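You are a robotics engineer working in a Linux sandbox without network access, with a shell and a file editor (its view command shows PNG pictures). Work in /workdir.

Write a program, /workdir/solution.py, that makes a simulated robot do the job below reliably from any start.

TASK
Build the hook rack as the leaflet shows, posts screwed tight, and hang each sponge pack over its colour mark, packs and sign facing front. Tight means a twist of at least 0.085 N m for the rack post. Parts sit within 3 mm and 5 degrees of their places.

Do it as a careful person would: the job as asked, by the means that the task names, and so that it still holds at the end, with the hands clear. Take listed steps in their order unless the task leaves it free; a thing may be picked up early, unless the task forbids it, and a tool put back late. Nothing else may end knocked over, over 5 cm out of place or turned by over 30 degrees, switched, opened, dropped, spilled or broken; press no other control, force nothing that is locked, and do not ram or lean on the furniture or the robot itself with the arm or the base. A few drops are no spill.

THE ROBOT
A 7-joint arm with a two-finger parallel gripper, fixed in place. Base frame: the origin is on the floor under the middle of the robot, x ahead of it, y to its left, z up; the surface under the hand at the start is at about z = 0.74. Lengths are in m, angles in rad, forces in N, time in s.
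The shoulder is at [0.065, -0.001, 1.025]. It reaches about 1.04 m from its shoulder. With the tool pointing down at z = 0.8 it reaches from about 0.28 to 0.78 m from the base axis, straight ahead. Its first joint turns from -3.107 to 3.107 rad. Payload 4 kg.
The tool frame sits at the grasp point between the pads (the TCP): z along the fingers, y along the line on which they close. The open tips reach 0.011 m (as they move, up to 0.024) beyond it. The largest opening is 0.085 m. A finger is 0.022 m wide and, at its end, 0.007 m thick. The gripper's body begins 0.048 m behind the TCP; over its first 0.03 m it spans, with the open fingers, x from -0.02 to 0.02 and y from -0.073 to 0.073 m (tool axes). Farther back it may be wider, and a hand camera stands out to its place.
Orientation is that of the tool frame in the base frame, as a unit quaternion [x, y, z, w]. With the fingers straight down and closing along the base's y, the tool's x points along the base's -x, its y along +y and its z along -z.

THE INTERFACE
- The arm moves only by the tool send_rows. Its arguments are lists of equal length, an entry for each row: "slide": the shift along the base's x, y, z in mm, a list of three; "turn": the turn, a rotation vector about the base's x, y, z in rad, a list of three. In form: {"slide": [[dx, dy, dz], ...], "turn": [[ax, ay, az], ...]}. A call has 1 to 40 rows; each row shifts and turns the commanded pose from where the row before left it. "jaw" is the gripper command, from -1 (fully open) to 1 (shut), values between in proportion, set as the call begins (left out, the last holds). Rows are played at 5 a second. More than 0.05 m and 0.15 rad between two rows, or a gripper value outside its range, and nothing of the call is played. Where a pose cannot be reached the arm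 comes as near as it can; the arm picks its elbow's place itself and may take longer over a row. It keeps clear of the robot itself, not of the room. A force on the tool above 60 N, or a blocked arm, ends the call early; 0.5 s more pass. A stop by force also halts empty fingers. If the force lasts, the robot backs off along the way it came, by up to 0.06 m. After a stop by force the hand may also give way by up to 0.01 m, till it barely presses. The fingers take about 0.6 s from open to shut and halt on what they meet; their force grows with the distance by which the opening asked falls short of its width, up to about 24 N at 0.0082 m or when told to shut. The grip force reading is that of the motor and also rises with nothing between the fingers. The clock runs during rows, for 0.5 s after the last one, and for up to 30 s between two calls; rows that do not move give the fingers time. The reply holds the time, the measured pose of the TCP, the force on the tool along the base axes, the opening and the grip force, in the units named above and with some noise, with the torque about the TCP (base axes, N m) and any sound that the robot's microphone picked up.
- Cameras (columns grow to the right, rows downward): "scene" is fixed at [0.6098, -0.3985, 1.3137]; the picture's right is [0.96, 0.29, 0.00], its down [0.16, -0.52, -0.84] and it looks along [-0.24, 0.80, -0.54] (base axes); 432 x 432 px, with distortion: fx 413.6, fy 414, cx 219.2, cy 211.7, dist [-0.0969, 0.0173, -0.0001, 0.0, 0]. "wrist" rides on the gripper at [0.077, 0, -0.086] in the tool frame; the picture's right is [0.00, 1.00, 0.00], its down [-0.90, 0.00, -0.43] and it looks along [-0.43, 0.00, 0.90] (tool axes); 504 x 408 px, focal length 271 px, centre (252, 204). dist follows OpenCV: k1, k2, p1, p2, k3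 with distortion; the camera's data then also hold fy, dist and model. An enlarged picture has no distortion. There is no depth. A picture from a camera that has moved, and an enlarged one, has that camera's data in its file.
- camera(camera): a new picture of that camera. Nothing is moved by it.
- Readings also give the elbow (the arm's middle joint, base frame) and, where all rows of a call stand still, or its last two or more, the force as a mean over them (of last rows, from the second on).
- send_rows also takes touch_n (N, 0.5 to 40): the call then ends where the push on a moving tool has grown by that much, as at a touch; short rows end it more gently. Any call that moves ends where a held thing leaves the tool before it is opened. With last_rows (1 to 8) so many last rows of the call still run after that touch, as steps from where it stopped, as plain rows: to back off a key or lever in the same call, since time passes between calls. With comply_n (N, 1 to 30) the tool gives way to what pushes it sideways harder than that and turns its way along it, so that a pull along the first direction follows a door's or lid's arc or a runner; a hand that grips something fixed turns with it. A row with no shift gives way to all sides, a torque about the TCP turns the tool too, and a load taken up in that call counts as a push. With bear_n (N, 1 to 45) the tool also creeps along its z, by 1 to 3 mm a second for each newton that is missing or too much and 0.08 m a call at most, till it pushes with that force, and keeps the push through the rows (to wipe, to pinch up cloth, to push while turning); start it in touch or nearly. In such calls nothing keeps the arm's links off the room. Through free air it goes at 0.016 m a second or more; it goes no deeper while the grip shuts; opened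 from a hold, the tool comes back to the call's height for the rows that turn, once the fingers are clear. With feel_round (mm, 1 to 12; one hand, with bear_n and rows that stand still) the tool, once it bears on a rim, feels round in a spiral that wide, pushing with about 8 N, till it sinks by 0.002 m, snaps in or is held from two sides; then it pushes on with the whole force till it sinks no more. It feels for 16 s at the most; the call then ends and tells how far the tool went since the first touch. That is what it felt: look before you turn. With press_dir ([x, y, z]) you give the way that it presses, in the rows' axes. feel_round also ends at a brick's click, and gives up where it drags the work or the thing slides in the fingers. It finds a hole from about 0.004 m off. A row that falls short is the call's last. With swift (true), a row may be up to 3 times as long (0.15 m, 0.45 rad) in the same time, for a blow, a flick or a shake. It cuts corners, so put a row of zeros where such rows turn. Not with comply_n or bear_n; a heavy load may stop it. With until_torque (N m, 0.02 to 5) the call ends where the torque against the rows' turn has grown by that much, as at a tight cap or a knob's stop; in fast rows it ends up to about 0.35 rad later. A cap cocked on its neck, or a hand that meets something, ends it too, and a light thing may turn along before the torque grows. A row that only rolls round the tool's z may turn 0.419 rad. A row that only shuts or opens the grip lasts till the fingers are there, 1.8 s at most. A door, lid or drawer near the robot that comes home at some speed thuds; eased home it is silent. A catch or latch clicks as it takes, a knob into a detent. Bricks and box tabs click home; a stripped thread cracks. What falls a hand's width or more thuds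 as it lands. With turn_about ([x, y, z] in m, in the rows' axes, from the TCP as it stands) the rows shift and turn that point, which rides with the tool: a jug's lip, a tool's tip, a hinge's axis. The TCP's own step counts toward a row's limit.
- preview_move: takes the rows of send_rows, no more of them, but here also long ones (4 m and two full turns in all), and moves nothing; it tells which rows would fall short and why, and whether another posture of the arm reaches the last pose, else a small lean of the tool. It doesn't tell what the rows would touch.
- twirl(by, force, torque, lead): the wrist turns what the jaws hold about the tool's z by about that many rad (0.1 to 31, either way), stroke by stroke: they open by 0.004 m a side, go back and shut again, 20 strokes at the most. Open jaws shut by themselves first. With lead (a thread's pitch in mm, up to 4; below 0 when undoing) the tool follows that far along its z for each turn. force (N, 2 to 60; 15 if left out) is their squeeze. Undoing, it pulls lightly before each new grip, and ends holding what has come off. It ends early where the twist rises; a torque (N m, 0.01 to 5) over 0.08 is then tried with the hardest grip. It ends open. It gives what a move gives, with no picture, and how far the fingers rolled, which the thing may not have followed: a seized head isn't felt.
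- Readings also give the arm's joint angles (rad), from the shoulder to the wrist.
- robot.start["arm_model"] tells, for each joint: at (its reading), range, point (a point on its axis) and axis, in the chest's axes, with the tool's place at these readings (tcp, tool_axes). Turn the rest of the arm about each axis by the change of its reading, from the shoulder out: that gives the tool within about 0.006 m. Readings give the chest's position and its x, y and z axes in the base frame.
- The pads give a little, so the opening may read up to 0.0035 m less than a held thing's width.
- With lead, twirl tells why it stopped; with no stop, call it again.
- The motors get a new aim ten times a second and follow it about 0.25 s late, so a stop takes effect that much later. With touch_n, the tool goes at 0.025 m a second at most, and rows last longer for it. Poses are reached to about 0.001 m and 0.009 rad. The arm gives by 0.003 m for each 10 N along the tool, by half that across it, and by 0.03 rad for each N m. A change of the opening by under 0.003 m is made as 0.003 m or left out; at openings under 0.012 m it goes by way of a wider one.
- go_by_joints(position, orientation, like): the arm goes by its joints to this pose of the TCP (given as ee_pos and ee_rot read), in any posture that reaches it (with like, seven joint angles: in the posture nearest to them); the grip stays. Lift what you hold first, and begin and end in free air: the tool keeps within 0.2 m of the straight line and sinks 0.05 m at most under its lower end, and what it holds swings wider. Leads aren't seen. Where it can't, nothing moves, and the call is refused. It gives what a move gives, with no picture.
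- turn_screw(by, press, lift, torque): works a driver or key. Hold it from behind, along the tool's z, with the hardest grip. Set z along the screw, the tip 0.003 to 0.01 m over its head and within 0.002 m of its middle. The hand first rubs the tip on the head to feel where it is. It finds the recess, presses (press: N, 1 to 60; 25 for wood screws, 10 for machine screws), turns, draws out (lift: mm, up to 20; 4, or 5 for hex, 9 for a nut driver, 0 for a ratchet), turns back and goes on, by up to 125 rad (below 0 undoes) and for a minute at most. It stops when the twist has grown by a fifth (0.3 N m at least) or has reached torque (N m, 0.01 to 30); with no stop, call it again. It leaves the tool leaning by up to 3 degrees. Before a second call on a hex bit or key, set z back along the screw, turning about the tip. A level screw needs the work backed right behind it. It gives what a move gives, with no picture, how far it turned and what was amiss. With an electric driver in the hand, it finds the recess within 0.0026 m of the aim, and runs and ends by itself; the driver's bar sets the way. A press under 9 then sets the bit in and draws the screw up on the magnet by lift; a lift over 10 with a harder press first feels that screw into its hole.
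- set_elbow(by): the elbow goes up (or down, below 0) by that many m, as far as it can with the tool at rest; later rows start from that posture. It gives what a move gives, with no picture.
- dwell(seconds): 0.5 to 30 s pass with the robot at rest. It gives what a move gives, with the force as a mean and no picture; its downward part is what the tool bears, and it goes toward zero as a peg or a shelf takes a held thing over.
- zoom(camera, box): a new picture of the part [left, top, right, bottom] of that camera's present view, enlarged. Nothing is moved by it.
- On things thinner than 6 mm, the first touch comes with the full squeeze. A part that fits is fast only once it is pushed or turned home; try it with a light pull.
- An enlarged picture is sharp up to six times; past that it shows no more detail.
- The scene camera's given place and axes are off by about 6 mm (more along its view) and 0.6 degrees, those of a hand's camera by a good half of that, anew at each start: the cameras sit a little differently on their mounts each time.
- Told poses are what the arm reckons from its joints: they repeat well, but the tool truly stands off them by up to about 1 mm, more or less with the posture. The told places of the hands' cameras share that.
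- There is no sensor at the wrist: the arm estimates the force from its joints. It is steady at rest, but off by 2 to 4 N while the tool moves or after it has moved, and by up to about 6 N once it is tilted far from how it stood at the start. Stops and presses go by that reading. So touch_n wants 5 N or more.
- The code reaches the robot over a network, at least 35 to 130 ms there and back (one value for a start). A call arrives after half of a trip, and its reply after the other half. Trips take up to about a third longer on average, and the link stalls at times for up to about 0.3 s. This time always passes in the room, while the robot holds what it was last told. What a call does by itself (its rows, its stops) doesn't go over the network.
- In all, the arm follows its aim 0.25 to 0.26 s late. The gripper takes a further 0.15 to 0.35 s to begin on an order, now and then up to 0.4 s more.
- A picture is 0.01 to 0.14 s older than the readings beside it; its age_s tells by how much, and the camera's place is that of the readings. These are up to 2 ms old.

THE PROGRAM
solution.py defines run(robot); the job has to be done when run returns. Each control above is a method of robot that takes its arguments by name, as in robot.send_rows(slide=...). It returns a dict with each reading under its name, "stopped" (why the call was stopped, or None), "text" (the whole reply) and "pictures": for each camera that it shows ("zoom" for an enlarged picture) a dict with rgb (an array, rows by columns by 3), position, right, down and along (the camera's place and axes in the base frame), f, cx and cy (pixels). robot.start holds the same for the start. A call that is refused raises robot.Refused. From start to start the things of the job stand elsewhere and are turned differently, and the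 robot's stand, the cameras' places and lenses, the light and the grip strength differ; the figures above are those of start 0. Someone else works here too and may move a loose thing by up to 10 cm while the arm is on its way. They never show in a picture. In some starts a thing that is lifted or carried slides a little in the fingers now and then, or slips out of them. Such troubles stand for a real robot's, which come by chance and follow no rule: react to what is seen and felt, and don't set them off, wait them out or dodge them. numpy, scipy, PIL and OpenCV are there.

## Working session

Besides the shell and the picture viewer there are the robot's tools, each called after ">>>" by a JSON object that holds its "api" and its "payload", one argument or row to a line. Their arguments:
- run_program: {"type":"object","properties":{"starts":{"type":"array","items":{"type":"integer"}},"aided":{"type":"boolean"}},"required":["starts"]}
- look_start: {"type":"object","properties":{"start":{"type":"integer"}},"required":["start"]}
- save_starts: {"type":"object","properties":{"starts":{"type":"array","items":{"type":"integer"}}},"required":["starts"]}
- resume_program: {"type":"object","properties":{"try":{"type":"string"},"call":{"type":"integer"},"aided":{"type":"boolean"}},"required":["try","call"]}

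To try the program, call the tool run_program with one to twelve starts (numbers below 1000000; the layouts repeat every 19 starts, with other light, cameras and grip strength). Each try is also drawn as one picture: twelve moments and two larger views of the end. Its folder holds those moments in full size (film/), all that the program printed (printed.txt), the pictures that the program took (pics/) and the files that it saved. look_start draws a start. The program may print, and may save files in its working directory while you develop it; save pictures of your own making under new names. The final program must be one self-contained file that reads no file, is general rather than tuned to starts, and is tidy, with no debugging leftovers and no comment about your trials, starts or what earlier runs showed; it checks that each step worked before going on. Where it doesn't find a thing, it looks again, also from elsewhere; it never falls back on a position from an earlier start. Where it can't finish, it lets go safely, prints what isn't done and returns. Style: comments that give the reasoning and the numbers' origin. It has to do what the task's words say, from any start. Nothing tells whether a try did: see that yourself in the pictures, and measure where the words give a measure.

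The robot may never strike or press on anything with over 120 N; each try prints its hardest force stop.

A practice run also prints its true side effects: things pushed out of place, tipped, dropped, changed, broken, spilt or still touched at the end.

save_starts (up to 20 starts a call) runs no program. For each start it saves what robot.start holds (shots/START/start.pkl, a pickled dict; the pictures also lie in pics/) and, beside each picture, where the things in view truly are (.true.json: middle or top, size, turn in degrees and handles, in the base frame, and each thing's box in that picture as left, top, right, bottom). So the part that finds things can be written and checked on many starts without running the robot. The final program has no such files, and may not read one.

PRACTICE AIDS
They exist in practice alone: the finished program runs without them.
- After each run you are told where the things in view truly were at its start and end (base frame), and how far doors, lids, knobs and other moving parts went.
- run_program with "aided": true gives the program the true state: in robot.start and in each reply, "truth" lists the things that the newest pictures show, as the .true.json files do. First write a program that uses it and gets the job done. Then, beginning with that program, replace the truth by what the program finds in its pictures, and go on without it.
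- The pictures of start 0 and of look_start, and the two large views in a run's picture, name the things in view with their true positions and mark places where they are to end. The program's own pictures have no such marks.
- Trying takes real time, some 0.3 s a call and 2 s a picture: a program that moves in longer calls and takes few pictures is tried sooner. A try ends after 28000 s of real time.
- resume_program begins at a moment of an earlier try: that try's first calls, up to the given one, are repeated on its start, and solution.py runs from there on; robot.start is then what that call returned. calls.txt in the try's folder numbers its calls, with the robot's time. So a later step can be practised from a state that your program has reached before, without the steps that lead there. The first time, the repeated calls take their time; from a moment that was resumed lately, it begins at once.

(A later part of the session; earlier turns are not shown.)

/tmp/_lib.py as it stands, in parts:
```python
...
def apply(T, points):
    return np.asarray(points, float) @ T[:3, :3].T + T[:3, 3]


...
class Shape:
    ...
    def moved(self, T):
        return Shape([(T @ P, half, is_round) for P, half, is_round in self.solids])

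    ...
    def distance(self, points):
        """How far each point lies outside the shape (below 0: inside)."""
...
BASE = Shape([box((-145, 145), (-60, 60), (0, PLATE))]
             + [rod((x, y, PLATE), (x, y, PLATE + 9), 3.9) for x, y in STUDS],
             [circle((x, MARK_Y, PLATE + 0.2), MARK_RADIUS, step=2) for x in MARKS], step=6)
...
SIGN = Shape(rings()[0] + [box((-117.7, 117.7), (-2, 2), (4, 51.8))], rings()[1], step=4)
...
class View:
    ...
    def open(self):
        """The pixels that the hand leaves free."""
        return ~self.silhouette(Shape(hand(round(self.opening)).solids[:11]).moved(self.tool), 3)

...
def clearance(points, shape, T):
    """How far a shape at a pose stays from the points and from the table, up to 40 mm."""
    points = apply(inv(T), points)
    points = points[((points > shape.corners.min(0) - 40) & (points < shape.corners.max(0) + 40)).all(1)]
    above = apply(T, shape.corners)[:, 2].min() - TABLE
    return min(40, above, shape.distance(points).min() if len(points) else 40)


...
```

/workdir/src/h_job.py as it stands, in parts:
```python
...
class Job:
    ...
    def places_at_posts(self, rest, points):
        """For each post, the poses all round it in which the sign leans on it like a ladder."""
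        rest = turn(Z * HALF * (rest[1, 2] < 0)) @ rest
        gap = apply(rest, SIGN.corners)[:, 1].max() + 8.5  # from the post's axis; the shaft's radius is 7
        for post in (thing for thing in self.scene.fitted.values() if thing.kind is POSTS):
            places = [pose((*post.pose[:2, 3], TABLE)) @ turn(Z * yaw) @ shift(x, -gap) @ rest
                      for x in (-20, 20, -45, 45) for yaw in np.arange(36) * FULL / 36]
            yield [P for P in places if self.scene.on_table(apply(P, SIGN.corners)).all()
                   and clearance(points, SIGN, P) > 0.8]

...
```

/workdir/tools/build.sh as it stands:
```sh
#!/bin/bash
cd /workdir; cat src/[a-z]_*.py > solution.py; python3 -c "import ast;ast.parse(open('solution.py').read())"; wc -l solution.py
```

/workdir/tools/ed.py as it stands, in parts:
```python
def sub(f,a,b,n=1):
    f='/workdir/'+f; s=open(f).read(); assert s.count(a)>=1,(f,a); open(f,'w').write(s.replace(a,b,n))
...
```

```bash
cd /workdir && cat src/h_job.py | sed -n 700,960p; cat src/i_run.py; cat src/y_debug.py
```

```text
                self.confirm(min(doubtful, key=lambda thing: thing.score), True)

    def regain(self):
        """Find all loose parts again, before the hand comes near one unawares."""
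        self.check_doubts()
        if not self.scene.complete:
            self.hunt(self.setbacks)

    # ------------------------------------------------------------ fitting a part

    def farthest_stud(self, base):
        return max(np.linalg.norm((apply(base, (*stud, 0)) - self.arm.shoulder)[:2]) for stud in STUDS)

    def fetch_base(self):
        """Draw the base nearer, by as little as lets the upright hand reach over both studs with ease."""
        arm, scene = self.arm, self.scene
        # Two fingertips behind its far edge steer it like a wheelbarrow.
        far = np.sign((scene.base[:3, 3] - arm.shoulder) @ scene.base[:3, 1])
        goals = [scene.base @ turn(Z * yaw * DEG / 2) @ shift(y=-far * way) @ turn(Z * yaw * DEG / 2)
                 for way in range(10, 47, 4) for yaw in sorted(range(-12, 13, 2), key=abs)]
        goal = min(goals, key=lambda B: max(self.farthest_stud(B), REACH - 30))
        for _ in range(4):
            self.clear_round(apply(goal, BASE.cloud), 12)
        if scene.neighbour(apply(goal, BASE.cloud), 3, None):
            raise Trouble("a part lies in the base's way")
        arm.jaws(70)
        points = scene.obstacles()
        tips = (0, far * (BASE.corners[:, 1].max() + 11), 3)  # half a finger's width behind the edge
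        tools = [pose(tips, frame(turn(X * far * lean * DEG)[:3, :3] @ -Z, side * X)) @ shift(z=-fingertip(70))
                 for lean in (0, 6, 12, 18) for side in (1, -1)]
        behind = scene.base @ shift(y=far * 8)
        tool = min(tools, key=lambda T: arm.strain(shift(z=30) @ behind @ T) + abs(arm.posture(behind @ T)[3]) / 5
                   + 9 * (clearance(points, hand(70), behind @ T) < 1))
        self.reach(shift(z=30) @ behind @ tool)
        self.move(behind @ tool, 4, touch_n=8)
        # It takes up to 20 N to slide the base.
        arm.play(glide(arm.tool, scene.base @ tool, 3) + glide(scene.base @ tool, goal @ tool, 3), touch_n=36)
        scene.adrift = True
        self.move(pose(far * 6 * goal[:3, 1]) @ arm.tool, 4)
        self.move(shift(z=30) @ arm.tool, 10)
        self.find_rack()
        if self.farthest_stud(scene.base) > REACH:
            raise Trouble("the base is still too far away")

    def install(self, slot):
        scene = self.scene
        for _ in range(6):
            thing = self.locate(slot)
            # A part that is on already, but not in its place, needs only the route's last step.
            first = -2 if self.nearly_in(thing, slot) else 0
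            route = self.route(slot)[first:]
            cloud = thing.kind.shape.cloud[::4]
            swept = np.vstack([apply(P, cloud) for P in route])
            if self.clear_round(swept, 4, thing):  # another part lies in its way
                continue
            plan = self.plan(thing, [route], True)
            if plan:
                break
            # It may have to be set down better, or the hand may be hemmed in at either end.
            if not (self.park(thing, self.fitting_grips(thing, route))
                    or self.clear_round(apply(thing.pose, cloud), 60, thing) or self.clear_round(swept, 30, thing)
                    or self.shove(thing)):
                raise Trouble(f"there is no way to grip the {thing.kind.name}")
        else:
            raise Trouble(f"no grip takes the {thing.kind.name} to its place")
        grip, start, route = plan
        spin = inv(self.route(slot)[-1]) @ route[-1]
        self.pick(thing, grip, start)
        if first:
            self.follow(route[:1], 14)
        else:
            self.carry(route[0])
        self.insert(slot, first, spin)
        self.let_go()
        scene.loose.remove(thing)
        thing.pose, scene.fitted[slot.name] = self.route(slot)[-1], thing
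        whole, close = self.close_ups(thing, extra=slot.kind.long)  # views from along an edge don't tell its height
        scene.remeasure_rack(whole, 2)
        if not self.check(slot, close):
            raise Trouble(f"the {slot.name} isn't in its place")

    def insert(self, slot, first, spin):
        """Bring the held part from the start of its route into its slot."""
        arm = self.arm

        def short_of(P):
            if not self.holding():
                return 0.0  # it may well have dropped into its place, which the check will show
            if slot.kind.long and arm.opening > self.grip.width + 1.2:
                return np.inf  # it levers the fingers apart: a ring has run down beside its pin
            felt = np.linalg.norm((arm.tool @ offered - P)[:3, 3])
            if slot.kind is POSTS and felt < slot.slack:
                return felt  # it is pushed along its length, so unlike the others it can't have swung aside
            self.measure_hold(in_rack=True)
            seen = np.linalg.norm((arm.tool @ self.hold - P)[:3, 3])
            # If the sign's far ring stands on its pin, the near one swings down as though all had slid home.
            return max(felt, seen) if slot.kind is SIGNS else seen

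        for offer in slot.offers:
            view = self.measure_hold(in_rack=bool(first))
            self.scene.remeasure_rack([view, arm.picture()], 1)
            route = [P @ spin for P in self.route(slot, offer)[first:]]
            offered, passed = self.hold, self.follow(route)
            short = short_of(route[-1])
            LOG('short', round(short, 2), np.linalg.norm((arm.tool - route[-1] @ inv(self.hold))[:3, 3]).round(2), arm.force, arm.opening)
            # One that is on but rubs is pushed home, and rings always are.
            if (slot.kind.long or short > slot.slack) and short < slot.height - 15 and self.holding():
                self.follow([shift(z=-3) @ route[-1]], PRESS)
                short = short_of(route[-1])
                LOG('pushed', round(short, 2), arm.force, arm.opening)
            if short < slot.slack and (slot.kind is not POSTS or self.screw(shift(z=short) @ route[-1])):
                return
            arm.play(passed[::-1])
        raise Trouble(f"the {slot.name} won't go on")

    def level_bar(self):
        """Right the bar, which the packs have tipped by the play of its rings, some 4 degrees.

        The fingers reach down past the sign, square the bar between their pads and draw it to the
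        front. That takes up the play, so the rings lean on the pins and can't tip again.
        """
        arm, scene = self.arm, self.scene
        bar, gap = scene.fitted["bar"], 22
        points = scene.obstacles(bar)
        tool = min((bar.pose @ grip.tool for grip in LEVELLING),
                   key=lambda T: arm.strain(T) + abs(arm.posture(T)[3]) / 5
                   + 9 * (clearance(points, hand(gap), T) < 1.5))
        above = shift(z=80) @ tool  # the sign's top is 70 mm above the bar's foot
        above = arm.within_reach(above, apply(above, Z * fingertip(gap)))
        arm.jaws(gap)
        self.reach(above)
        self.move(tool, 5, touch_n=8)
        arm.jaws(0)
        F, width = arm.force @ scene.base[:3, :3], arm.opening  #DBG
        past_square = turn(-scene.base[:3, 0] * OVERTILT, bar.pose[:3, 3])
        self.move(pose(-DRAW * scene.base[:3, 1]) @ past_square @ tool, 1.5)
        LOG('level', F.round(1), (arm.force @ scene.base[:3, :3]).round(1), width, arm.opening)
        arm.jaws(gap)
        self.move(tool, 5)
        self.move(above, 8)

    def screw(self, P):
        """Screw down the held post, which stands on its stud at that pose. Tells whether it came tight."""
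        arm = self.arm
        start = arm.tool  #DBG
        if self.by_pin() or angle_between(arm.tool[:3, 2], -Z) > 2.5 * DEG:  # the hand has to turn about its axis
            arm.jaws(self.grip.gap)
            self.move(P @ self.grip.tool, 4, touch_n=8)
            self.hold = inv(self.grip.tool)
            LOG('regrip')
        for _ in range(3):  # the thread has about seven turns, and a call makes about four
            stopped = arm.note(self.robot.twirl(by=31, force=20, torque=TWIST, lead=1.25))
            LOG("twirl", arm.reply["time_s"], round(start[2, 3] - arm.tool[2, 3], 2), arm.reply["torque"], arm.reply["text"].split("chest axes")[1][54:].replace("\n", "; "))
            if stopped:
                return True
        arm.jaws(0)
        return False

    def in_place(self, slot, views, margin):
        """Whether the views show a fitted part in its place. Gives that, and the part as measured."""
        scene, thing = self.scene, self.scene.fitted[slot.name]
        place = scene.base @ slot.place @ turn(X * HOOK_SAG * (slot.kind is HOOKS))
        others = scene.others(thing)
        fits = [thing.remeasured(views, others, closely=True)]
        if slot.kind.long:  # one ring may have missed, and stand on its pin (4 degrees) or beside it (3 degrees)
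            missed = [thing.pose @ turn(angles * DEG, x * X) for x, _ in STUDS
                      for angles in (np.sign(x) * 4 * Y, 3 * Z, -3 * Z)]
            fits += [Thing(slot.kind, T).remeasured(views, others, leaning=True) for T in missed]
        now = max(fits, key=lambda found: found.score + 0.03 * (found is fits[0]))
        off = now.middle - apply(place, slot.kind.middle)
        turned = (angle_between(now.pose[:3, 2], Z) if slot.kind is POSTS
                  else np.linalg.norm(rotvec(inv(place) @ now.pose)))
        D = inv(place) @ now.pose  #DBG
        LOG('CHECK', slot.name, off @ place[:3, :3], rotvec(D) / DEG, round(np.linalg.norm(off), 1), round(now.score, 2), self.arm.reply['time_s'])
        # A little inside the 3 mm and 5 degrees that are allowed. Heights are harder to measure from above.
        return (now.score > 0.8 * slot.kind.sure / margin and np.hypot(*off[:2]) < 2.6 * margin
                and abs(off[2]) < 3 * margin and turned < 4.4 * DEG * margin), now

    def check(self, slot, views, margin=1.0):
        """Measure a fitted part. If a second look also shows it out of place, it counts as loose again."""
        scene, thing = self.scene, self.scene.fitted[slot.name]
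        hangs = slot.kind in (HOOKS, PACKS)
        # Bar and sign have been felt to sit on their pins, whose play is finer than what pictures tell.
        margin = 2.0 if slot.kind.long else max(margin, 1.2 * (slot.kind is POSTS))
        good, now = self.in_place(slot, views, margin)
        if not good:
            good, now = self.in_place(slot, self.close_ups(thing, extra=True)[1], margin)
        if hangs or not good:
            thing.pose, thing.score = now.pose, now.score
        if not good:
            scene.loose.append(scene.fitted.pop(slot.name))
        return good

    def inspect(self):
        """Look the finished rack over, as later steps may have upset earlier ones."""
        scene = self.scene
        corners = np.vstack([thing.solid.corners for thing in scene.fitted.values()])
        views = [self.arm.close_up(corners) for _ in self.round_the_rack()]
        scene.remeasure_rack(views, 1)
        # The parts now hide each other, so they are measured less finely than when they were fitted.
        # Posts and bar hardly show at all, but what they carry vouches for them.
        upset = [slot.name for slot in SLOTS if slot.kind not in (POSTS, BARS)
                 and not self.check(slot, views, 1.25 if slot.kind is PACKS else 1.6)]
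        if upset:
            if "sign" in scene.fitted:  # it may be in the way, and it goes on last again
                scene.loose.append(scene.fitted.pop("sign"))
            raise Trouble(f"no longer in place: {', '.join(upset)}")

    def finish(self):
        """Level the bar and look the rack over, until the hooks dip by clearly less than the 5 degrees allowed."""
        for limit in (4.0, 4.0, 4.3, 4.5):
            self.level_bar()
            self.inspect()
            dips = [np.arcsin(thing.pose[2, 1]) for thing in self.scene.fitted.values() if thing.kind is HOOKS]
            LOG('DIP', round(np.median(dips) / DEG, 2))
            if np.median(dips) < limit * DEG:
                return
        raise Trouble("the hooks dip too far")

    def undone(self):
        return [slot for slot in SLOTS if not self.scene or slot.name not in self.scene.fitted]

    def build(self):
        """Do the job, starting afresh from the first open step after each setback. Tells whether it is done."""
        most, last = 0, self.setbacks  # the most parts that were fitted yet, and the count of setbacks by then
        while self.setbacks < last + SETBACKS:
            try:
                if self.setbacks:
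                    self.free_hand()
                if not self.surveyed:
                    self.prepare()
                if self.scene.adrift:
                    self.find_rack()
                self.regain()
                if not self.scene.fitted and self.farthest_stud(self.scene.base) > REACH:
                    self.fetch_base()
                for slot in self.undone():
                    SNAP(self, SLOTS.index(slot))
                    self.install(slot)
                    if len(self.scene.fitted) > most:
                        most, last = len(self.scene.fitted), self.setbacks
                self.finish()
                return True
            except (Trouble, self.robot.Refused, ValueError) as trouble:  # the last: too little was seen to go by
                LOG('TROUBLE', trouble, _tb.format_exc() if isinstance(trouble, ValueError) else [f.name for f in _tb.extract_tb(trouble.__traceback__)][1:])
                print("Setback:", trouble)
                self.setbacks += 4 if isinstance(trouble, Lost) else 1
        return False

    def give_up(self):
        """Let go and lift the hand clear. If no free place is found, a part is set down right where it is."""
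        arm = self.arm
        with suppress(Trouble, self.robot.Refused, ValueError):
            self.free_hand()
        if self.holding():
            arm.move(shift(z=TABLE - arm.tool[2, 3]) @ arm.tool, 5, touch_n=5)
            arm.jaws(self.grip.width + RELEASE)
        arm.move(shift(z=max(0, HIGH - arm.tool[2, 3])) @ arm.tool, 5, touch_n=15)


def run(robot):
    job, done = Job(robot), False
    try:
        done = job.build()
    finally:
        if done:
            print("The rack is built, and every part was seen in its place.")
        else:
            job.give_up()
            print("Not done:", ", ".join(slot.name for slot in job.undone()) or "the last check of the rack")

import pickle as _pk, traceback as _tb
_ST={'robot':None,'n':0,'truth':[],'views':[]}
INJECT={}  # {'pack':0.3,'post':0.25,'sign':0.4,'bar':0.3,'hook':0.12,'max':2}
_RNG=np.random.default_rng()
def desc(T): return f"{T[:3,3].round(1)} yaw {bearing(T[:3,0])/DEG:.1f} z{T[:3,2].round(3)}"
def LOG(*a):
    np.set_printoptions(precision=2,suppress=True,linewidth=200)
    if _ST['robot'] is None: print(*a)
    else: print(f"[{_ST['n']}]",*a,file=open('log.txt','a'))
def MARK(s): LOG('MARK',s)
def KEEP(view,picture):
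    if _ST['robot'] is not None:
        _pk.dump(dict(pic={k:v for k,v in picture.items() if k!='rgb'},jpg=cv2.imencode('.png',picture['rgb'])[1],tool=view.tool,opening=view.opening,mount=inv(view.told)@view.camera),open(f"v{_ST['n']:04d}.pkl",'wb'))
def TRUTH(t): return ''
class Counting:
    def __init__(s,r): s.r=r; s.start=r.start; s.Refused=r.Refused; _ST['robot']=r
    def __getattr__(s,k):
        f=getattr(s.r,k)
        def g(**kw):
            _ST['n']+=1
            job=_ST.get('job')
            if k=='send_rows' and job is not None:
                if job.held is None: _ST['fuse']=None
                elif _ST.get('fuse') is None:
                    _ST['fuse']=int(_RNG.integers(22,48)) if _RNG.random()<INJECT.get(job.held.kind.name,0) and _ST.get('drops',0)<INJECT.get('max',99) else 10**6
                elif 'touch_n' not in kw or job.held.kind is PACKS:
                    n=len(kw['slide'])
                    if n>_ST['fuse'] and n>3:
                        m=max(1,_ST['fuse']); f(slide=kw['slide'][:m],turn=kw['turn'][:m]); _ST['n']+=1
                        r=f(slide=kw['slide'][m:m+3],turn=kw['turn'][m:m+3],jaw=float(1-(job.grip.width+12)/42.5))
                        _ST['fuse']=10**6; _ST['drops']=_ST.get('drops',0)+1
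                        LOG('INJECT',job.held.kind.name,apply(inv(job.scene.base),1000*np.array(r['ee_pos'])).round())
                        return dict(r,stopped='test drop')
                    _ST['fuse']-=n
            return f(**kw)
        return g
def SNAP(job,i):
    K={k.name:k for k,_ in STOCK}
    def th(t): return (t.kind.name,t.pose,t.score,t.colour,t.faced)
    s=job.scene; a=job.arm
    d=dict(n=_ST['n'],i=i,base=s.base,leaflet=s.leaflet,loose=[th(t) for t in s.loose],fitted={k:th(t) for k,t in s.fitted.items()},clutter=s.clutter.astype(np.float16),tc=s.table_colour,marks=job.mark_colours,ground=s.ground,strangers=s.strangers.astype(np.float16),
           arm={k:getattr(a,k) for k in ('shoulder','upper','fore','wrist','mount','lens')})
    _pk.dump(d,open(f'snap{i}_{job.setbacks}.pkl' if job.setbacks else f'snap{i}.pkl','wb')); LOG('SNAP',i,job.setbacks,'time',a.reply['time_s'])
def RESTORE(robot,d):
    K={k.name:k for k,_ in STOCK}
    def th(x):
        t=Thing(K[x[0]],x[1],x[2]); t.colour=x[3]; t.strayed=x[0]=='hook' and x[2]<0.55; t.faced=x[4] if len(x)>4 else t.faced; return t
    job=Job.__new__(Job); a=Arm.__new__(Arm); a.robot=job.robot=robot; a.__dict__.update(d['arm']); job.arm=a
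    job.held=job.grip=job.hold=None; job.surveyed=True; job.setbacks=0; _ST['n']=d['n']
    if robot is not None:
        a.note(robot.send_rows(slide=[[0,0,0]],turn=[[0,0,0]])); a.whole=View(robot.camera(camera='wrist')['pictures']['wrist']); a.size=np.array([504,408])
    s=job.scene=Scene(d['base']); s.leaflet=d['leaflet']; s.first_things=[th(x) for x in d.get('first',[])]; s.first_views=[a.whole] if robot else []; s.loose=[th(x) for x in d['loose']]; s.fitted={k:th(x) for k,x in d['fitted'].items()}
    s.clutter=d['clutter'].astype(float); s.table_colour=d['tc']; job.mark_colours=d['marks']
    s.strangers=d.get('strangers',d['clutter']).astype(float)
    if 'ground' in d: s.ground=d['ground']
    else: s.note_ground(np.zeros((0,3)))
    return job
def REPORT(job):
    job.look_from(apply(job.scene.base,(0,0,100)),-170,0,260,35)
    r=job.robot.camera(camera='wrist'); T=r.get('truth') or []; job.arm.view(r['pictures']['wrist'])
    b=[t for t in T if t['name']=='hook rack base']
    if not b: return
    B=pose(1000*np.array(b[0]['centre'])-11*Z)@turn(Z*b[0]['yaw']*DEG)
    LOG('TRUE',*[f"{t['name'].split()[-1]}{apply(inv(B),1000*np.array(t['centre'])).round().astype(int).tolist()}y{wrap((t['yaw']-b[0]['yaw'])*DEG)/DEG:.0f}t{t.get('tilt')}".replace(' ','') for t in T if t['name'].split()[-1] in ('hook','pack','sign','bar','post')])

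def VARIANT(job,slot,route):
    v=_ST.get('variant'); arm=job.arm
    if not v or slot.kind is not SIGNS: return
    back=job.scene.base[:3,1]
    for dy,dz,tilt in v:
        arm.move(pose(dy*back+dz*Z)@turn(job.scene.base[:3,0]*tilt*DEG,apply(job.scene.base,(0,BAR_Y,BAR_Z+18)))@arm.tool,1.0)
        LOG('variant',dy,dz,tilt,(arm.force@job.scene.base[:3,:3]).round(1))
def TILTS(job):
    r=job.robot.camera(camera='scene'); T=r.get('truth') or []
    LOG('TILTS',_ST.get('variant'),[(t['name'].split()[-1][0],t.get('tilt')) for t in T if t['name'].split()[-1] in ('hook','sign','bar')])
```

```bash
cd /workdir && cat src/g_scene.py
```

```text
# ---------------------------------------------------------------- what is where

def resting(shape, about_x=0, about_y=0):
    """The shape turned by these degrees, with its lowest point at height 0."""
    R = turn(Y * about_y * DEG) @ turn(X * about_x * DEG)
    return shift(z=-apply(R, shape.corners)[:, 2].min()) @ R


class Grip:
    """A way to hold a part: the tool's pose in the part's frame.

    The fingertips end depth beyond the point and come along down, but for a lean (in degrees) about
    the line on which they close. They open by play on each side first. Not every grip will do for
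    fitting the part. To reach a thin part far out, the hand may take it askew, tipped toward one
    pad: the part rights itself between the pads as they close.
    """

    def __init__(self, point, closing, down, lean, width, depth, cost, fits, play, skew):
        approach = turn(closing * lean * DEG)[:3, :3] @ down
        self.tool = pose(point + approach * (depth - fingertip(width)), frame(approach, closing))
        self.take = self.tool @ turn(X * skew * DEG, Z * (fingertip(width) - 8))
        self.width, self.gap, self.fits = width, width + 2 * play, fits
        self.cost = cost + abs(lean) / 40 + abs(skew) / 10 + (8 - play) / 6


def grips(point, closing, leans, width, depth, cost=0.0, fits=True, skews=(0,), down=-Z):
    """Grips with the camera on either side, and with ample or little room for the fingers."""
    return [Grip(np.array(point), side * closing, down, side * lean, width, depth, cost, fits, play, skew)
            for lean in leans for side in (1, -1) for play in (8, 4) for skew in skews]


def either(*angles):
    return sorted({*angles, *(-a for a in angles)})


class Kind:
    """A kind of part.

    rests lists the ways in which it may lie, the usual ones first, each with the turn about the
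    vertical after which its edges look the same. spins are the turns about its own z that make no
    difference to the job. sure is the least share of edges that a clear view of it confirms. back is
    how far from a grip the fingertips are well above the whole part. front gives points of its
    printed face that are pale and points that are coloured; on its back they aren't both. glint is a
    shape with the edges that show best from afar. leans are the turns about x and y (in degrees) near
    which it may be found after it has dropped onto something. props are the turns about x at which
    it is let go when no grip can stand it up at once: it then leans on a post, or topples on.
    """

    def __init__(self, name, shape, rests, sure, back=0, holds=(), spins=(0,), front=None, glint=None,
                 leans=(), props=()):
        self.name, self.shape, self.rests, self.sure, self.back = name, shape, rests, sure, back
        self.holds, self.spins, self.front, self.glint = holds, spins, front, glint or shape
        self.leans = [resting(shape, *angles) for angles in leans]
        self.props = [shift(z=3) @ resting(shape, angle) for angle in props]  # the lower finger needs room
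        self.middle = (shape.corners.min(0) + shape.corners.max(0)) / 2
        self.long = bool(np.ptp(shape.corners[:, 0]) > 200)  # bar and sign, which span both posts
        # How much lower it may come to hang, and still be held: posts, bar and sign have the length for more.
        self.sag = 45 if np.ptp(shape.corners, axis=0).max() > 150 else 20

    @cached_property
    def grips(self):
        """Those of the holds in which the open hand stays clear of the part itself."""
        return [grip for grip in self.holds
                if hand(round(grip.gap)).distance(apply(inv(grip.take), self.shape.cloud)).min() > 1.5]


HALF, FULL = np.pi, 2 * np.pi
# A post can be screwed in only if it is held from above. Leaning grips, near its centre of mass,
# serve to stand it up or to fetch it from afar.
POSTS = Kind("post", POST, [(resting(POST), 0), (resting(POST, 94), FULL)], 0.33, 75,
             grips((0, 0, 96), X, [0], 14, 0)
             + grips((0, 0, 100), X, either(30, 45), 14, 10, 0.5, False)
             + grips((0, 0, 55), X, either(40, 50, 60, 75), 14, 2, 0, False)
             + grips((0, 0, 55), X, either(90, 105, 120, 135), 14, 5, 0, False)
             + [g for z in (32, 80, 100) for g in grips((0, 0, z), X, either(60, 90, 120, 140), 14, 4, 2, False)],
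             spins=np.arange(24) * 15 * DEG, leans=[(x, 0) for x in (15, 30, 50, 70, 82, 104, 115)],
             glint=Shape([rod((0, 0, 0), (0, 0, 14), 15), rod((0, 0, 14), (0, 0, SHOULDER), 5),
                          rod((0, 0, SHOULDER), (0, 0, POST_HEIGHT), 3.2)], step=1))
# Bar and sign are held off their middle, toward the camera, so that it sees one of the rings.
# A bar that lies on its side is fitted with the hand level. One on its back is toppled on its side.
BARS = Kind("bar", BAR, [(resting(BAR), HALF), (resting(BAR, 90), FULL)], 0.5, 45,
            [g for x in (-42, 42) for g in grips((x, 0, 3), Y, [0], 6, 0)
             + grips((x, 0, 6), Y, either(0, 15, 30), 6, 0, 0.2, skews=either(0, 7, 14)) if g.tool[0, 0] * x > 0]
            + [g for x in (-35, 35) for g in grips((x, 0, 9), Z, either(25, 35), 18, 0, 1, down=Y)
               + grips((x, -3, 9), Z, either(45, 55), 18, 0, 1, down=Y)
               + grips((x, 0, 5), Y, either(0, 15), 6, 0, 1, False, down=Z)]
            + [g for x, width in ((-35, 18), (0, 15), (35, 18))
               for g in grips((x, 0, 9), Z, either(0, 12), width, 2, 1, False, down=Y)],
            spins=(0, HALF), leans=list(itertools.product((0, 90), (4, 9, 16, 28))), props=[125])
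# A sign that lies flat is taken by a ring, short of the ring's middle so that the lower finger stays
# off the table as the sign is propped up. At 50 degrees it needs a friction of 0.35 not to slide.
SIGNS = Kind("sign", SIGN, [(resting(SIGN), HALF), (resting(SIGN, 101), FULL)], 0.54, 50,
             [g for x, cost in ((-42, 0), (42, 0), (-85, 1.5), (85, 1.5))
              for g in grips((x, 0, 22 + 8 * cost), Y, either(0, 15, 30), 4, 0, cost, skews=either(0, 7, 14))
              if g.tool[0, 0] * x > 0]
             + [g for side in (-1, 1) for down in (Y, -Y)
                for g in grips((side * 130.5, 0, 9), Z, [0], 18, -1, 1, False, down=down)
                + grips((side * 127, 0, 9), Z, either(15), 18, -2.6, 1.5, False, down=down)],
             front=([(x, -2, 28) for x in (-98, -82, 82, 98)], [(x, -2, 40) for x in (-62, -55, 55, 62)]),
             leans=[(x, 0) for x in (20, 40, 60, 80)] + list(itertools.product((0, 95), (4, 10, 20))),
             props=either(50))
PACKS = Kind("pack", PACK, [(resting(PACK), HALF), (resting(PACK, 90), FULL), (resting(PACK, 0, 90), FULL)], 0.5, 58,
             grips((0, 0, 54), X, either(0, 5, 10, 15, 30, 45, 60), 44, 6)
             + grips((0, 0, 32), X, either(75, 90, 110, 130), 44, 6, 1, False, either(0, 15))
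             + [g for z in (18, 38)
                for g in grips((0, 0, z), X, either(30, 45, 60, 80, 100, 125, 150, 180), 44, 2, 1.5, False)]
             + grips((0, 0, 35), Y, either(0, 30, 45, 60, 90, 110, 130), 30, 6, 1, False, either(0, 15)),
             front=([(x, -15, z) for x in (-11, 11) for z in (37, 42)],
                    [(x, -15, z) for x in (-3, 3) for z in (17, 20)]),
             leans=[(a, 0) for a in (22, 45, 68, 112, 135)] + [(0, a) for a in (22, 45, 68, 112)]
             + list(itertools.product((25, 90), (-55, -25, 25, 55))))
# A hook is held across its saddle, with the fingertips short of its rod. In a tight spot it is
# fetched by the rod, which the hand can come at from all round.
HOOKS = Kind("hook", HOOK, [(resting(HOOK, *angles), FULL) for angles in ((4, 0), (0, 90), (0, -90), (-9, 180))],
             0.44, 45,
             grips((0, 0, ROD_Z), Y, either(0, 15, 30, 45, 60), 12.6, -4.7)
             + grips((0, 0, ROD_Z), Y, either(45), 12.6, -7.2, 0.3)
             + [g for x in (-10, 10) for g in grips((x, 0, ROD_Z), Y, either(0, 15), 12.6, -4.7, 0.6)]
             + grips((0, 0, 2), Y, either(90), 12.6, 3, 0, False)
             + grips((0, 0, ROD_Z), Y, either(120, 135), 12.6, -3.8, 0, False)
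             + grips((0, 0, -5), X, either(0, 20), 16, 6, 1, False)
             + [g for roll in (*either(0, 20, 70, 90, 110, 160), 180) for y in (-24, -42) for lean in either(0, 20, 40)
                for g in grips((0, y, ROD_Z), turn(Y * roll * DEG)[:3, 0], [lean], 3.5, 2.5 - abs(lean) / 8, 1.2, False,
                               down=-turn(Y * roll * DEG)[:3, 2])],
             leans=list(itertools.product(either(35, 60), (0, 90, -90, 180))) + [(0, a) for a in either(45, 135)])
HOLDERS = Kind("holder", HOLDER, [(resting(HOLDER), FULL)], 0.5)
STOCK = ((SIGNS, 1), (BARS, 1), (PACKS, 3), (POSTS, 2), (HOLDERS, 1), (HOOKS, 3))


class Thing:
    """A part with its pose, and how well the last pictures of it matched."""

    def __init__(self, kind, T, score=1.0):
        self.kind, self.pose, self.score = kind, T, score
        self.colour, self.faced = None, not kind.front  # faced: whether its front is told from its back
        self.strayed = False  # it had gone missing, and no close look has yet confirmed that this is it
        self.tried = []  # the poses from which it had to be moved, so that it isn't put back there
        self.snags = 0  # how often no grip was found for it; its like go first, which may make room

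    @property
    def middle(self):
        return apply(self.pose, self.kind.middle)

    @property
    def solid(self):
        return self.kind.shape.moved(self.pose)

    @property
    def doubtful(self):
        return self.strayed or self.score < 0.9 * self.kind.sure

    def overlaps(self, other):
        """Whether the two would have to pass through each other.

        Unlike parts may nest closely, and so seem to enter each other. The sign is too thin to allow for that.
        """
        near = 0.5 if other.kind is self.kind else -0.3 if other.kind is SIGNS else -1.5
        return (other.solid.distance(apply(self.pose, self.kind.shape.cloud[::3])) < near).mean() > 0.12

    def same_as(self, other):
        return other.kind is self.kind and np.abs(apply(other.pose - self.pose, self.kind.shape.corners)).max() < 6

    def settled(self, steps):
        """The pose in which it would come to rest on the table and on some level boxes."""
        T, shape = self.pose, self.kind.shape
        for _ in range(2):
            points, middle = apply(T, np.vstack([shape.corners, shape.cloud[::7]])), apply(T, self.kind.middle)
            ground = np.max([np.where((np.abs(apply(inv(P), points)) < half)[:, :2].all(1), P[2, 3] + half[2], TABLE)
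                             for P, half, _ in steps], axis=0)
            # As low as it can sink, tilting a little, with no point under the ground.
            rise = np.column_stack([np.ones(len(points)), np.cross(points - middle, Z)[:, :2]])
            lift, *tilt = linprog([1, 0, 0], -rise, points[:, 2] - ground,
                                  bounds=[(None, None), (-0.15, 0.15), (-0.15, 0.15)]).x
            T = shift(z=lift) @ turn((*tilt, 0), middle) @ T
        return T

    def remeasured(self, views, others, closely=False, leaning=False):
        """The part as these views show it.

        From afar only a hook is taken to lean on things, unless told. A close look also tries the part
        further along its length, since a long part's edges match nearly as well when it has been shifted.
        """
        free = 6 if closely or leaning or self.kind is HOOKS else 1
        length = np.eye(3)[np.ptp(self.kind.shape.corners, axis=0).argmax()]
        guesses = [self.pose @ pose(d * length) for d in ((0, -6, 6, -12, 12) if closely else (0,))]
        if closely and self.kind.long:
            further = [self.pose @ shift(x) for x in range(-130, 131, 5)]
            guesses += sorted(further, key=lambda T: -match(self.kind.shape, T, views, others, 2))[:3]
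        now = Thing(self.kind, *best_fit(self.kind.shape, guesses, views, (3, 3, free, free, free, 3),
                                         (6, 3, 1.5, 0.7)[not leaning:], others, jolts=25 * closely))
        # Any two long edges side by side match the bar. But it is dark, with 0.6 of the table's brightness at most.
        if self.kind is BARS and now.brightness(views, others) > 0.75:
            now.score /= 3
        return now

    def brightness(self, views, others):
        """How bright a long part is, compared with what lies on both sides of it."""
        points, aside = apply(self.pose, self.kind.shape.cloud[::9]), 30 * unit(np.cross(self.pose[:3, 0], Z))
        on, beside = (np.concatenate([view.colours(p[None])[0, view.shows(p, hiding)].max(1) for view in views])
                      for p, hiding in ((points, others), (np.vstack([points + aside, points - aside]), None)))
        return np.median(on) / (np.median(beside) + 1) if len(on) and len(beside) else 1.0

    def read_print(self, views, others):
        """Turn the pose so that the print is on its front, if the views make that plain."""
        evidence = 0.0
        for view, side in itertools.product(views, (1, -1)):
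            points = apply(self.pose, np.array(self.kind.front) * [1, side, 1])
            squarely = -side * self.pose[:3, 1] @ unit(view.eye - self.middle)
            if squarely > 0.25 and view.shows(points.reshape(-1, 3), others).all():
                rgb = view.colours(points) + 1
                pale, coloured = (1 - rgb.min(2) / rgb.max(2)).mean(1)
                evidence += side * squarely * np.clip(0.65 - pale / coloured, -0.35, 0.35)
        self.faced = abs(evidence) > 0.08  # a square view of one face is worth 0.35
        if self.faced and evidence < 0:
            self.pose = self.pose @ turn(Z * HALF)

    def read_notches(self, views, others):
        """Turn a bar's pose the right way up, which its outline hardly tells.

        Across a notch's flank the brightness changes by a quarter or more, along a plain edge by a tenth at most.
        """
        down, up = sorted((self.pose, self.pose @ turn(Y * HALF, BARS.middle)), key=lambda T: T[2, 2])
        flanks = apply(up, [[(x + side + dx, 0, z) for dx in range(-5, 6)]
                            for x in MARKS for side in (-10, 10) for z in (16, 17)])
        grey = np.vstack([view.colours(flanks, 0.7).sum(2)[view.shows(flanks[:, 5], others)] + 1 for view in views])
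        plain = len(grey) > 6 and np.quantile(np.ptp(grey, axis=1) / grey.max(1), 0.75) < 0.14
        self.pose = down if plain else up


def best_views(views, thing, others=None):
    """The five finest of the views that show most of a thing."""
    cloud = thing.kind.shape.cloud
    points = apply(thing.pose, cloud[np.linspace(0, len(cloud) - 1, 40).astype(int)])
    return sorted((v for v in views if v.shows(points, others).mean() > 0.45),
                  key=lambda v: np.linalg.norm(v.eye - thing.middle) / v.focal)[:5]


def hue(views, points, others=None):
    """The most strongly coloured of what the points show, as a direction that shade and glare don't change."""
    rgb = np.vstack([view.colours(points[None])[0][view.shows(points, others)] for view in views])
    rgb = rgb[np.argsort(np.ptp(rgb, axis=1))[len(rgb) // 2:]]
    return unit(np.median(unit(rgb - rgb.mean(1, keepdims=True)), axis=0))


class Scene:
    """Everything known about the table."""

    def __init__(self, base):
        self.base, self.adrift = base, False  # adrift: the base has moved since it was measured
        self.leaflet = None
        self.loose, self.fitted = [], {}
        self.first_views, self.first_things = [], []  # of the first search, before anything was handled
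        self.clutter = NOTHING
        self.strangers = NOTHING  # the clutter as it was when all parts were known, so none was among it
        self.table_colour = None
        self.ground = np.zeros((0, 2))  # the outline of what is surely table
        self.mirages = []  # matches from afar that a close look didn't bear out

    def things(self, without=None):
        return [t for t in [*self.loose, *self.fitted.values()] if t is not without]

    def missing(self, kind):
        return dict(STOCK)[kind] - sum(t.kind is kind for t in self.things())

    @property
    def complete(self):
        return not any(self.missing(kind) for kind, _ in STOCK if kind.holds)

    def neighbour(self, points, within, without):
        """The loose part that lies nearest to the points, if one is within that distance."""
        parts = [(t.solid.distance(points).min(), t) for t in self.loose if t.kind.holds and t is not without]
        return min([(within, None), *parts], key=lambda part: part[0])[1]

    def shapes(self, without=None):
        return ([(BASE, self.base)] + [(LEAFLET, self.leaflet)] * (self.leaflet is not None)
                + [(t.kind.shape, t.pose) for t in self.things(without)])

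    def others(self, without=None):
        """All that may hide a thing."""
        return Shape([solid for shape, T in self.shapes(without) for solid in shape.moved(T).solids])

    def obstacles(self, without=None):
        return np.vstack([self.clutter] + [apply(T, shape.cloud) for shape, T in self.shapes(without)])

    def possible(self, thing):
        """A match that reaches well into the table or the base is a false one."""
        points = apply(thing.pose, thing.kind.shape.cloud[::3])
        plate = Shape(BASE.solids[:1]).moved(self.base)
        overhangs = len(self.ground) and not self.on_table(points[points[:, 2].argmin()])
        return points[:, 2].min() > TABLE - (15 if overhangs else 5) and plate.distance(points).min() > -4.5

    def scenery(self, thing):
        """Whether a match was there already when all such parts were known to be elsewhere, and so is a false one."""
        alike = [first for first in self.first_things if first.kind is thing.kind]
        if len(alike) < dict(STOCK)[thing.kind] or any(map(thing.overlaps, self.first_things)):
            return False
        views = best_views(self.first_views, thing)
        return fit(thing.kind.shape, thing.pose, views, (1, 1, 1, 0.5, 0.5, 0.5), (1.5, 0.7))[1] > 0.5 * thing.score

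    def discard(self, thing):
        """Forget a part that isn't there. If that is where it was first seen, it may never have been there."""
        self.loose.remove(thing)
        self.first_things = [first for first in self.first_things
                             if first.kind is not thing.kind or np.linalg.norm(first.middle - thing.middle) > 20]

    def note_ground(self, bare):
        """Note what is surely table. The floor may look the same, so bare points count only in the
        rectangle that the standing things span; the leaflet stands square to the table's edges."""
        standing = [thing.solid for thing in self.loose if thing.score > 1.2 * thing.kind.sure]
        corners = np.vstack([s.corners for s in [*standing, BASE.moved(self.base), LEAFLET.moved(self.leaflet)]])
        corners = corners[corners[:, 2] < TABLE + 6]
        spanned, square = apply(inv(self.leaflet), corners)[:, :2], apply(inv(self.leaflet), bare)[:, :2]
        within = ((square > spanned.min(0) - 10) & (square < spanned.max(0) + 10)).all(1)
        ground = np.vstack([self.ground, corners[:, :2], bare[within, :2]])
        self.ground = ground[ConvexHull(ground).vertices]

    def inland(self, points):
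        """How far points lie within what is surely table."""
        sides = ConvexHull(self.ground).equations
        return -(points[..., :2] @ sides[:, :2].T + sides[:, 2]).max(-1)

    def on_table(self, points):
        return self.inland(points) > 0

    def move_rack(self, base):
        for thing in self.fitted.values():
            thing.pose = base @ inv(self.base) @ thing.pose
        self.base = base

    def remeasure_rack(self, views, slack):
        """Move the base, and all that is fitted to it, to where the views show them."""
        parts = [solid for thing in self.fitted.values() for solid in thing.solid.moved(inv(self.base)).solids]
        rack = Shape(BASE.solids + parts, BASE.drawn, 3)
        others = sum((thing.solid for thing in self.loose), LEAFLET.moved(self.leaflet))
        near, far = (fit(rack, self.base, views, (by, by, 0.1, 0.01, 0.01, by / 4), (*reaches, 1.5, 0.7, 0.5), others)
                     for by, reaches in ((slack, [2 * slack]), (6, [8, 4])))
        base, score = far if far[1] > near[1] + 0.1 else near  # it hardly moves unless it was knocked
        LOG('rack', apply(inv(self.base), base[:3, 3]), round(rotvec(base @ inv(self.base))[2] / DEG, 2), round(score, 2), round(far[1] - near[1], 2))
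        self.adrift = score < 0.35  # a true match is about twice as good
        if self.adrift:
            raise Trouble("the rack isn't where it was")
        self.move_rack(base)

    def field(self, views, middle, half, step=2.5):
        """What the views show of a patch of the table, without the things that are known."""
        field = Field(views, middle, half, self.table_colour, step)
        for shape, T in self.shapes():
            field.explain(shape, T, flat=shape in (BASE, HOLDER))
        return field

    def take_stock(self, views, middle, half, leaning=False):
        """Check the loose parts that the views show, and search them for the ones that are missing."""
        for thing in list(self.loose):
            others = self.others(thing)
            near = best_views(views, thing, others)
            if len(near) > 1:
                now = thing.remeasured(near, others, leaning=leaning)
                if now.score < 0.7 * thing.kind.sure:
                    self.discard(thing)
                thing.pose, thing.score = now.pose, now.score
        field = self.field(views, middle, half)

        def guesses(kind, count):
            yield from ((poses, False) for poses in self.guesses(field, kind, count))
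            if leaning:  # its angle is then known only roughly, which a coarser grid forgives
                coarse = self.field(views, middle, half, 2.5 if kind is HOOKS else 4)
                yield [T for lean in kind.leans for T in coarse.search(kind.glint, lean, count + 3)], True

        for kind, _ in STOCK:
            missing = self.missing(kind)
            if kind is HOOKS and missing > 0:
                field.ignore_wider(26)  # a hook's saddle is 22 mm at most
            for thing in self.identify(views, kind, missing, guesses(kind, missing)) if missing > 0 else []:
                if kind is PACKS:
                    thing.colour = hue(best_views(views, thing), apply(thing.pose, PACK.cloud[::5]))
                thing.strayed = bool(self.first_views)
                self.loose.append(thing)
                field.explain(kind.shape, thing.pose, flat=kind is HOLDERS)
        if not self.first_views:
            self.first_views, self.first_things = views, [Thing(thing.kind, thing.pose) for thing in self.loose]
        LOG('stock', *[f'{t.kind.name}{t.middle[0]:.0f},{t.middle[1]:.0f},{t.middle[2]:.0f}:{t.score:.2f}' for t in self.loose])
        return field

    def new_heaps(self):
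        """The places of the three largest unknown things that haven't always been there."""
        points = self.clutter[cKDTree(self.strangers).query(self.clutter, distance_upper_bound=20)[0] > 20]
        points, heaps = points[LEAFLET.distance(apply(inv(self.leaflet), points)) > 45], []
        while len(points) > 10 and len(heaps) < 3:
            heaps.append(points[cKDTree(points).query_ball_point(points, 30, return_length=True).argmax()])
            points = points[np.linalg.norm(points - heaps[-1], axis=1) > 120]
        return heaps

    def perches(self, kind):
        """The poses at which a part may hang in the rack if it has slipped over it, in its place or not."""
        if kind is HOOKS and "bar" in self.fitted:
            return [self.base @ shift(x, BAR_Y, BAR_Z + NOTCH_FLOOR + 1.5) @ turn(Z * spin) @ turn(X * HOOK_SAG)
                    for x in range(-105, 106, 7) for spin in (0, HALF)]
        if kind is PACKS:
            return [pose(apply(hook.pose, (0, y, ROD_Z - 3)) - HOLE_Z * Z, self.base[:3, :3]) @ turn(Z * yaw * DEG)
                    for hook in self.fitted.values() if hook.kind is HOOKS
                    for y in range(-56, -19, 6) for yaw in either(0, 15, 30)]
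        if not kind.long or len(self.fitted) < 2:
            return []
        # One ring runs down its pin, till it is home or jams. The other does too, or stands on its pin, or misses it.
        home = BAR_Z + BAR_HEIGHT * (kind is SIGNS)
        return [self.base @ shift(0, BAR_Y, z) @ turn(Z * yaw * DEG, x * X) @ turn(Y * np.sign(x) * rise * DEG, x * X)
                for z in np.arange(home, PLATE + POST_HEIGHT + 1, 6) for x, _ in STUDS
                for yaw, rise in [(0, 0), (0, 4), *((yaw, -4) for yaw in either(0, 3, 6, 9))]]

    def hazards(self):
        """Points that cover where in the rack a part may hang, as long as it isn't known where it is."""
        unsure = {kind for kind, _ in STOCK if self.missing(kind)} | {t.kind for t in self.loose if t.doubtful}
        points = np.vstack([NOTHING] + [apply(T, kind.shape.cloud) for kind in unsure for T in self.perches(kind)])
        return 8 * np.unique((points / 8).round(), axis=0)

    def guesses(self, field, kind, count):
        """Lists of poses at which parts of a kind may lie, the likeliest list first."""
        holders = [thing for thing in self.loose if thing.kind is HOLDERS]
        for holder in holders if kind is HOOKS else []:
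            yield [holder.pose @ shift(x, 0, RAIL) @ turn(X * 3 * DEG) for x in range(-55, 56, 5)]
        yield self.perches(kind)
        if kind is SIGNS and "bar" in self.fitted:  # or it lies across the hooks
            yield [T for angle in (50, 70, 90, 110)
                   for T in field.search(SIGN, shift(z=HOOKS_Z) @ resting(SIGN, angle), 4)]
        # The plate and the holder's foot are of one height.
        steps = BASE.moved(self.base).solids[:1] + [holder.solid.solids[0] for holder in holders]
        for height, (rest, period) in itertools.product((0, PLATE), kind.rests):
            shape = kind.glint if period == FULL else kind.shape
            poses = field.search(shape, shift(z=height) @ rest, count + 8, period)
            # From afar, one end may pass for the other.
            poses += [turn(Z * HALF, apply(T, kind.middle)) @ T for T in poses[:count + 2] if period == FULL]
            settled = [Thing(kind, T).settled(steps) for T in poses]
            yield poses + [S for S, T in zip(settled, poses) if abs(apply(S - T, kind.middle)[2]) > 2]

    def identify(self, views, kind, count, guesses):
        """The best matches of a kind that show in two views and don't share their place with anything."""
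        others, taken = self.others(), self.things()

        def measured(things, **how):
            seen = [(thing, best_views(views, thing, others)) for thing in things]
            return [thing.remeasured(near, others, **how) for thing, near in seen if len(near) > 1]

        def distinct(things, most):
            best = []
            for thing in sorted(things, key=lambda t: -t.score):
                if (len(best) < most and self.possible(thing) and not any(map(thing.same_as, self.mirages))
                        and not any(map(thing.overlaps, best + taken)) and not self.scenery(thing)):
                    best.append(thing)
            return best

        found = []
        for poses, leaning in guesses:
            found = distinct(found + measured([Thing(kind, T) for T in poses], leaning=leaning), count + 3)
            if sum(t.score > kind.sure for t in found) >= count:
                return found[:count]
        return [t for t in distinct(measured(found, closely=True), count) if t.score > 0.75 * kind.sure]


def clearance(points, shape, T):
    """How far a shape at a pose stays from the points and from the table, up to 40 mm."""
    points = apply(inv(T), points)
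    points = points[((points > shape.corners.min(0) - 40) & (points < shape.corners.max(0) + 40)).all(1)]
    above = apply(T, shape.corners)[:, 2].min() - TABLE
    return min(40, above, shape.distance(points).min() if len(points) else 40)
```

```bash
cd /workdir && python3 - <<'E'
exec(open('/workdir/tools/ed.py').read())
sub('src/h_job.py','''        gap = apply(rest, SIGN.corners)[:, 1].max() + 8.5  # from the post's axis; the shaft's radius is 7
''','''        gap = apply(rest, SIGN.corners)[:, 1].max() + 8.5  # from the post's axis; the shaft's radius is 7
        base = BASE.moved(self.scene.base)
''')
sub('src/h_job.py','''                   and clearance(points, SIGN, P) > 0.8]''','''                   and clearance(points, SIGN, P) > 0.8 and base.distance(apply(P, SIGN.cloud)).min() > 0.8]''')
E
bash tools/build.sh; cat tools/plain.py; cat tools/drops2.py
```

```text
2463 solution.py
"""plain.py RUN[:seed] ... : the planning of the whole job without a robot. A seed moves one thing by up to 10 cm."""
exec(open('/workdir/tools/dev.py').read())
_LOG=LOG
def LOG(*a): pass
def SNAP(*a): pass
class NoView:
    def edges(s,*a): return []
class DryArm(Arm):
    def play(s,poses,rest=2,**o):
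        if poses:
            s.reply['joint angles'][6]=float(np.clip(np.unwrap([s.reply['joint angles'][6],*(s.posture(T)[3] for T in poses)])[-1],-3.05,3.05)); s.tool=poses[-1]
    def jaws(s,o): s.opening=max(o,s.job.grip.width) if s.job.held else o
    def picture(s): return NoView()
    def close_up(s,p): return NoView()
class Dry(Job):
    def confirm(s,t,again): s.close_ups(t); t.strayed=False; t.score=max(t.score,t.kind.sure); return True
    def hunt(s,a): pass
    def measure_hold(s,in_rack=False): s.held.pose=s.arm.tool@s.hold
    def check(s,*a): return True
    def screw(s,P): return True
    def finish(s): s.level_bar()
    def find_rack(s): s.scene.base=s.goal; s.scene.adrift=False
    def clear_round(s,points,within,without=None):
        if within==12:
            A=np.column_stack([BASE.cloud,np.ones(len(points))]); s.goal=np.vstack([np.linalg.lstsq(A,points,rcond=None)[0].T,[0,0,0,1]])
        return Job.clear_round(s,points,within,without)
    def pick(s,t,g,start): Job.pick(s,t,g,start); s.trace.append(f"{t.kind.name[:2]}{np.degrees(np.arccos(min(1,-(start@g.take)[2,2]))):.0f}")
    def set_down(s,route):
        t=s.held; Job.set_down(s,route); t.pose=route[-1]; s.trace[-1]+=f">{np.degrees(np.arccos(t.pose[2,2].clip(-1,1))):.0f}"
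        if t.kind is HOOKS: t.pose=shift(z=-2.5)@t.pose
        if t.kind is BARS and -0.8<t.pose[2,2]<-0.3:
            t.pose=pose((*t.pose[:2,3],TABLE))@turn(Z*bearing(t.pose[:3,0]))@turn(Z*HALF*(t.pose[2,1]<0))@resting(BAR,90)
    def push(s,t,way,inward,outward):
        Job.push(s,t,way,inward,outward); P=t.pose
        s.trace.append(f"S{np.linalg.norm(way):.0f}")
        if (np.abs(apply(inv(s.scene.base),t.middle)[:2])>(145,60)).any(): t.pose=shift(z=TABLE-t.solid.corners[:,2].min())@P
        t.pose=t.settled(BASE.moved(s.scene.base).solids[:1])
Scene.remeasure_rack=lambda *a:None
def dry(run,snap='0'):
    job=RESTORE(None,load(f'/workdir/runs/{run}/snap{snap}.pkl')); job.__class__=Dry; a=job.arm; a.__class__=DryArm; a.job=job; job.trace=[]
    a.reply={'joint angles':[0,0,0,1.8,0,1,0],'time_s':0,'grasp_force':0}; a.opening=85; a.force=np.zeros(3)
    a.tool=pose(a.shoulder+430*heading(.8)+65*Z,tool_axes(.8,15*DEG))
    class R: Refused=KeyboardInterrupt
    job.robot=R
    for k,_ in STOCK:
        for g in k.holds: g.cost=g.__dict__.setdefault('cost0',g.cost)
    return job
def disturb(job,rng):
    sc=job.scene
    for _ in range(200):
        t=rng.choice([t for t in sc.loose if t.kind.holds and (t.kind is not HOOKS or t.middle[2]<752)]); d=rng.uniform(30,100)*heading(rng.uniform(0,7))
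        P=pose(d)@turn(Z*rng.normal()*.3,t.middle)@t.pose
        if t.kind.shape.distance(apply(inv(P),sc.obstacles(t))).min()>12 and sc.on_table(apply(P,t.kind.shape.corners)).all(): t.pose=P; return t.kind.name
def go(job,name):
    import io,contextlib
    global SETBACKS; SETBACKS=2
    t0=time.time(); o=io.StringIO()
    with contextlib.redirect_stdout(o): ok=job.build()
    print(name,*[x for x in job.trace if '>' in x or x[0]=='S'],o.getvalue().replace('Setback: ','').replace('\n','; '),'' if ok else 'FAIL',f'{time.time()-t0:.0f}s',flush=True)
ALL='029_start0 031_start1 031_start2 035_start22 030_start4 031_start5 035_start25 035_start26 029_start8 035_start28 035_start29 035_start30 025_start12 030_start13 028_start14 031_start15 017_start16 031_start17 028_start18'.split()
if sys.argv[0].endswith('plain.py'):
    for a in sys.argv[1:]:
        run,*more=a.split(':'); run,*snap=run.split('@'); job=dry(ALL[int(run)] if run.isdigit() else run,*snap)
        go(job,a+(' '+disturb(job,np.random.default_rng(int(more[0]))) if more else ''))
"""drops2.py KINDS a b : random resting poses after a drop, with the real ways."""
exec(open('/workdir/tools/plain.py').read())
import traceback
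def case(seed,names):
    rng=np.random.default_rng(seed); job=dry(ALL[int(rng.integers(19))]); sc=job.scene
    B=sc.base; far=job.farthest_stud(B)
    if far>REACH: sc.base=B=B@shift(y=-(far-REACH+25))
    idx=rng.choice([i for i,s in enumerate(SLOTS) if s.kind.name in names])
    for slot in SLOTS[:idx]:
        t=job.candidates(slot)[0]; sc.loose.remove(t); sc.fitted[slot.name]=t; t.pose=job.route(slot)[-1]@(turn(X*3*DEG) if slot.kind is HOOKS else np.eye(4))
    slot=SLOTS[idx]; t=job.candidates(slot)[0]; a=t.middle; b=apply(job.route(slot)[0 if t.kind is PACKS else -1],t.kind.middle); pts=sc.obstacles(t)
    for _ in range(300):
        u=np.clip(rng.uniform(-0.2,1.4),0,1); p=a+u*(b-a)+rng.normal(size=3)*(25+25*(t.kind is POSTS))
        rest=t.kind.rests[rng.integers(1,len(t.kind.rests))][0]
        yaw=rng.uniform(0,FULL) if t.kind not in (BARS,SIGNS) else bearing(B[:3,0])+rng.normal()*0.15+HALF*rng.integers(2)
        rest=shift(*-apply(rest,t.kind.middle)[:2])@rest
        if t.kind is SIGNS and rng.random()<.5: rest=rest@turn(Z*HALF)
        P=pose((*p[:2],TABLE))@turn(Z*yaw)@rest; c=apply(inv(B),apply(P,t.kind.shape.corners))
        on=(np.abs(c[:,:2])<(145,60)).all(1)
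        if on.all(): P=shift(z=PLATE)@P
        elif on.any(): continue
        if t.kind.shape.distance(apply(inv(shift(z=1.5)@P),pts)).min()>0.8 and sc.on_table(apply(P,t.kind.shape.corners)).all(): break
    t.pose=P
    return job,slot,t

if sys.argv[0].endswith('drops2.py'):
    names=sys.argv[1].split(','); bad=0
    for seed in range(int(sys.argv[2]),int(sys.argv[3])):
        t0=time.time(); job,slot,t=case(seed,names); where=apply(inv(job.scene.base),t.middle).round().astype(int); tilt=np.degrees(np.arccos(t.pose[2,2]))
        try: job.install(slot); msg=''
        except Trouble as e: bad+=1; msg=f"{e} {[f.name for f in traceback.extract_tb(e.__traceback__)][2:]}"
        if msg or len(sys.argv)>4: print(seed,slot.name,where,round(tilt),*job.trace,msg,f'{time.time()-t0:.0f}s',flush=True)
    print(names,'failed',bad)
```

```bash
cd /workdir && export OMP_NUM_THREADS=1 OPENBLAS_NUM_THREADS=1; (timeout 570 python3 tools/plain.py 0 2 4 6 8 10 12 14 16 18 > /tmp/p1.txt 2>&1 &) ; timeout 570 python3 tools/plain.py 1 3 5 7 9 11 13 15 17 > /tmp/p2.txt 2>&1; sleep 5; cat /tmp/p1.txt /tmp/p2.txt
```

```text
0 po44>0 ba15>179 ba15>125   44s
2 po30>0   15s
4   10s
6 po11>94 po44>0 po11>94 po44>0   72s
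8 po4>94 po44>0 po4>0   47s
10 po30>0   16s
1 po15>0   25s
3   11s
5 po30>0   12s
7   10s
9 po30>0   16s
11 po4>94 po34>0 po24>0   51s
13 po30>0 po4>0   25s
15 po30>0   17s
17 po30>0 po34>0 ho29>88 ho43>4   40s
```

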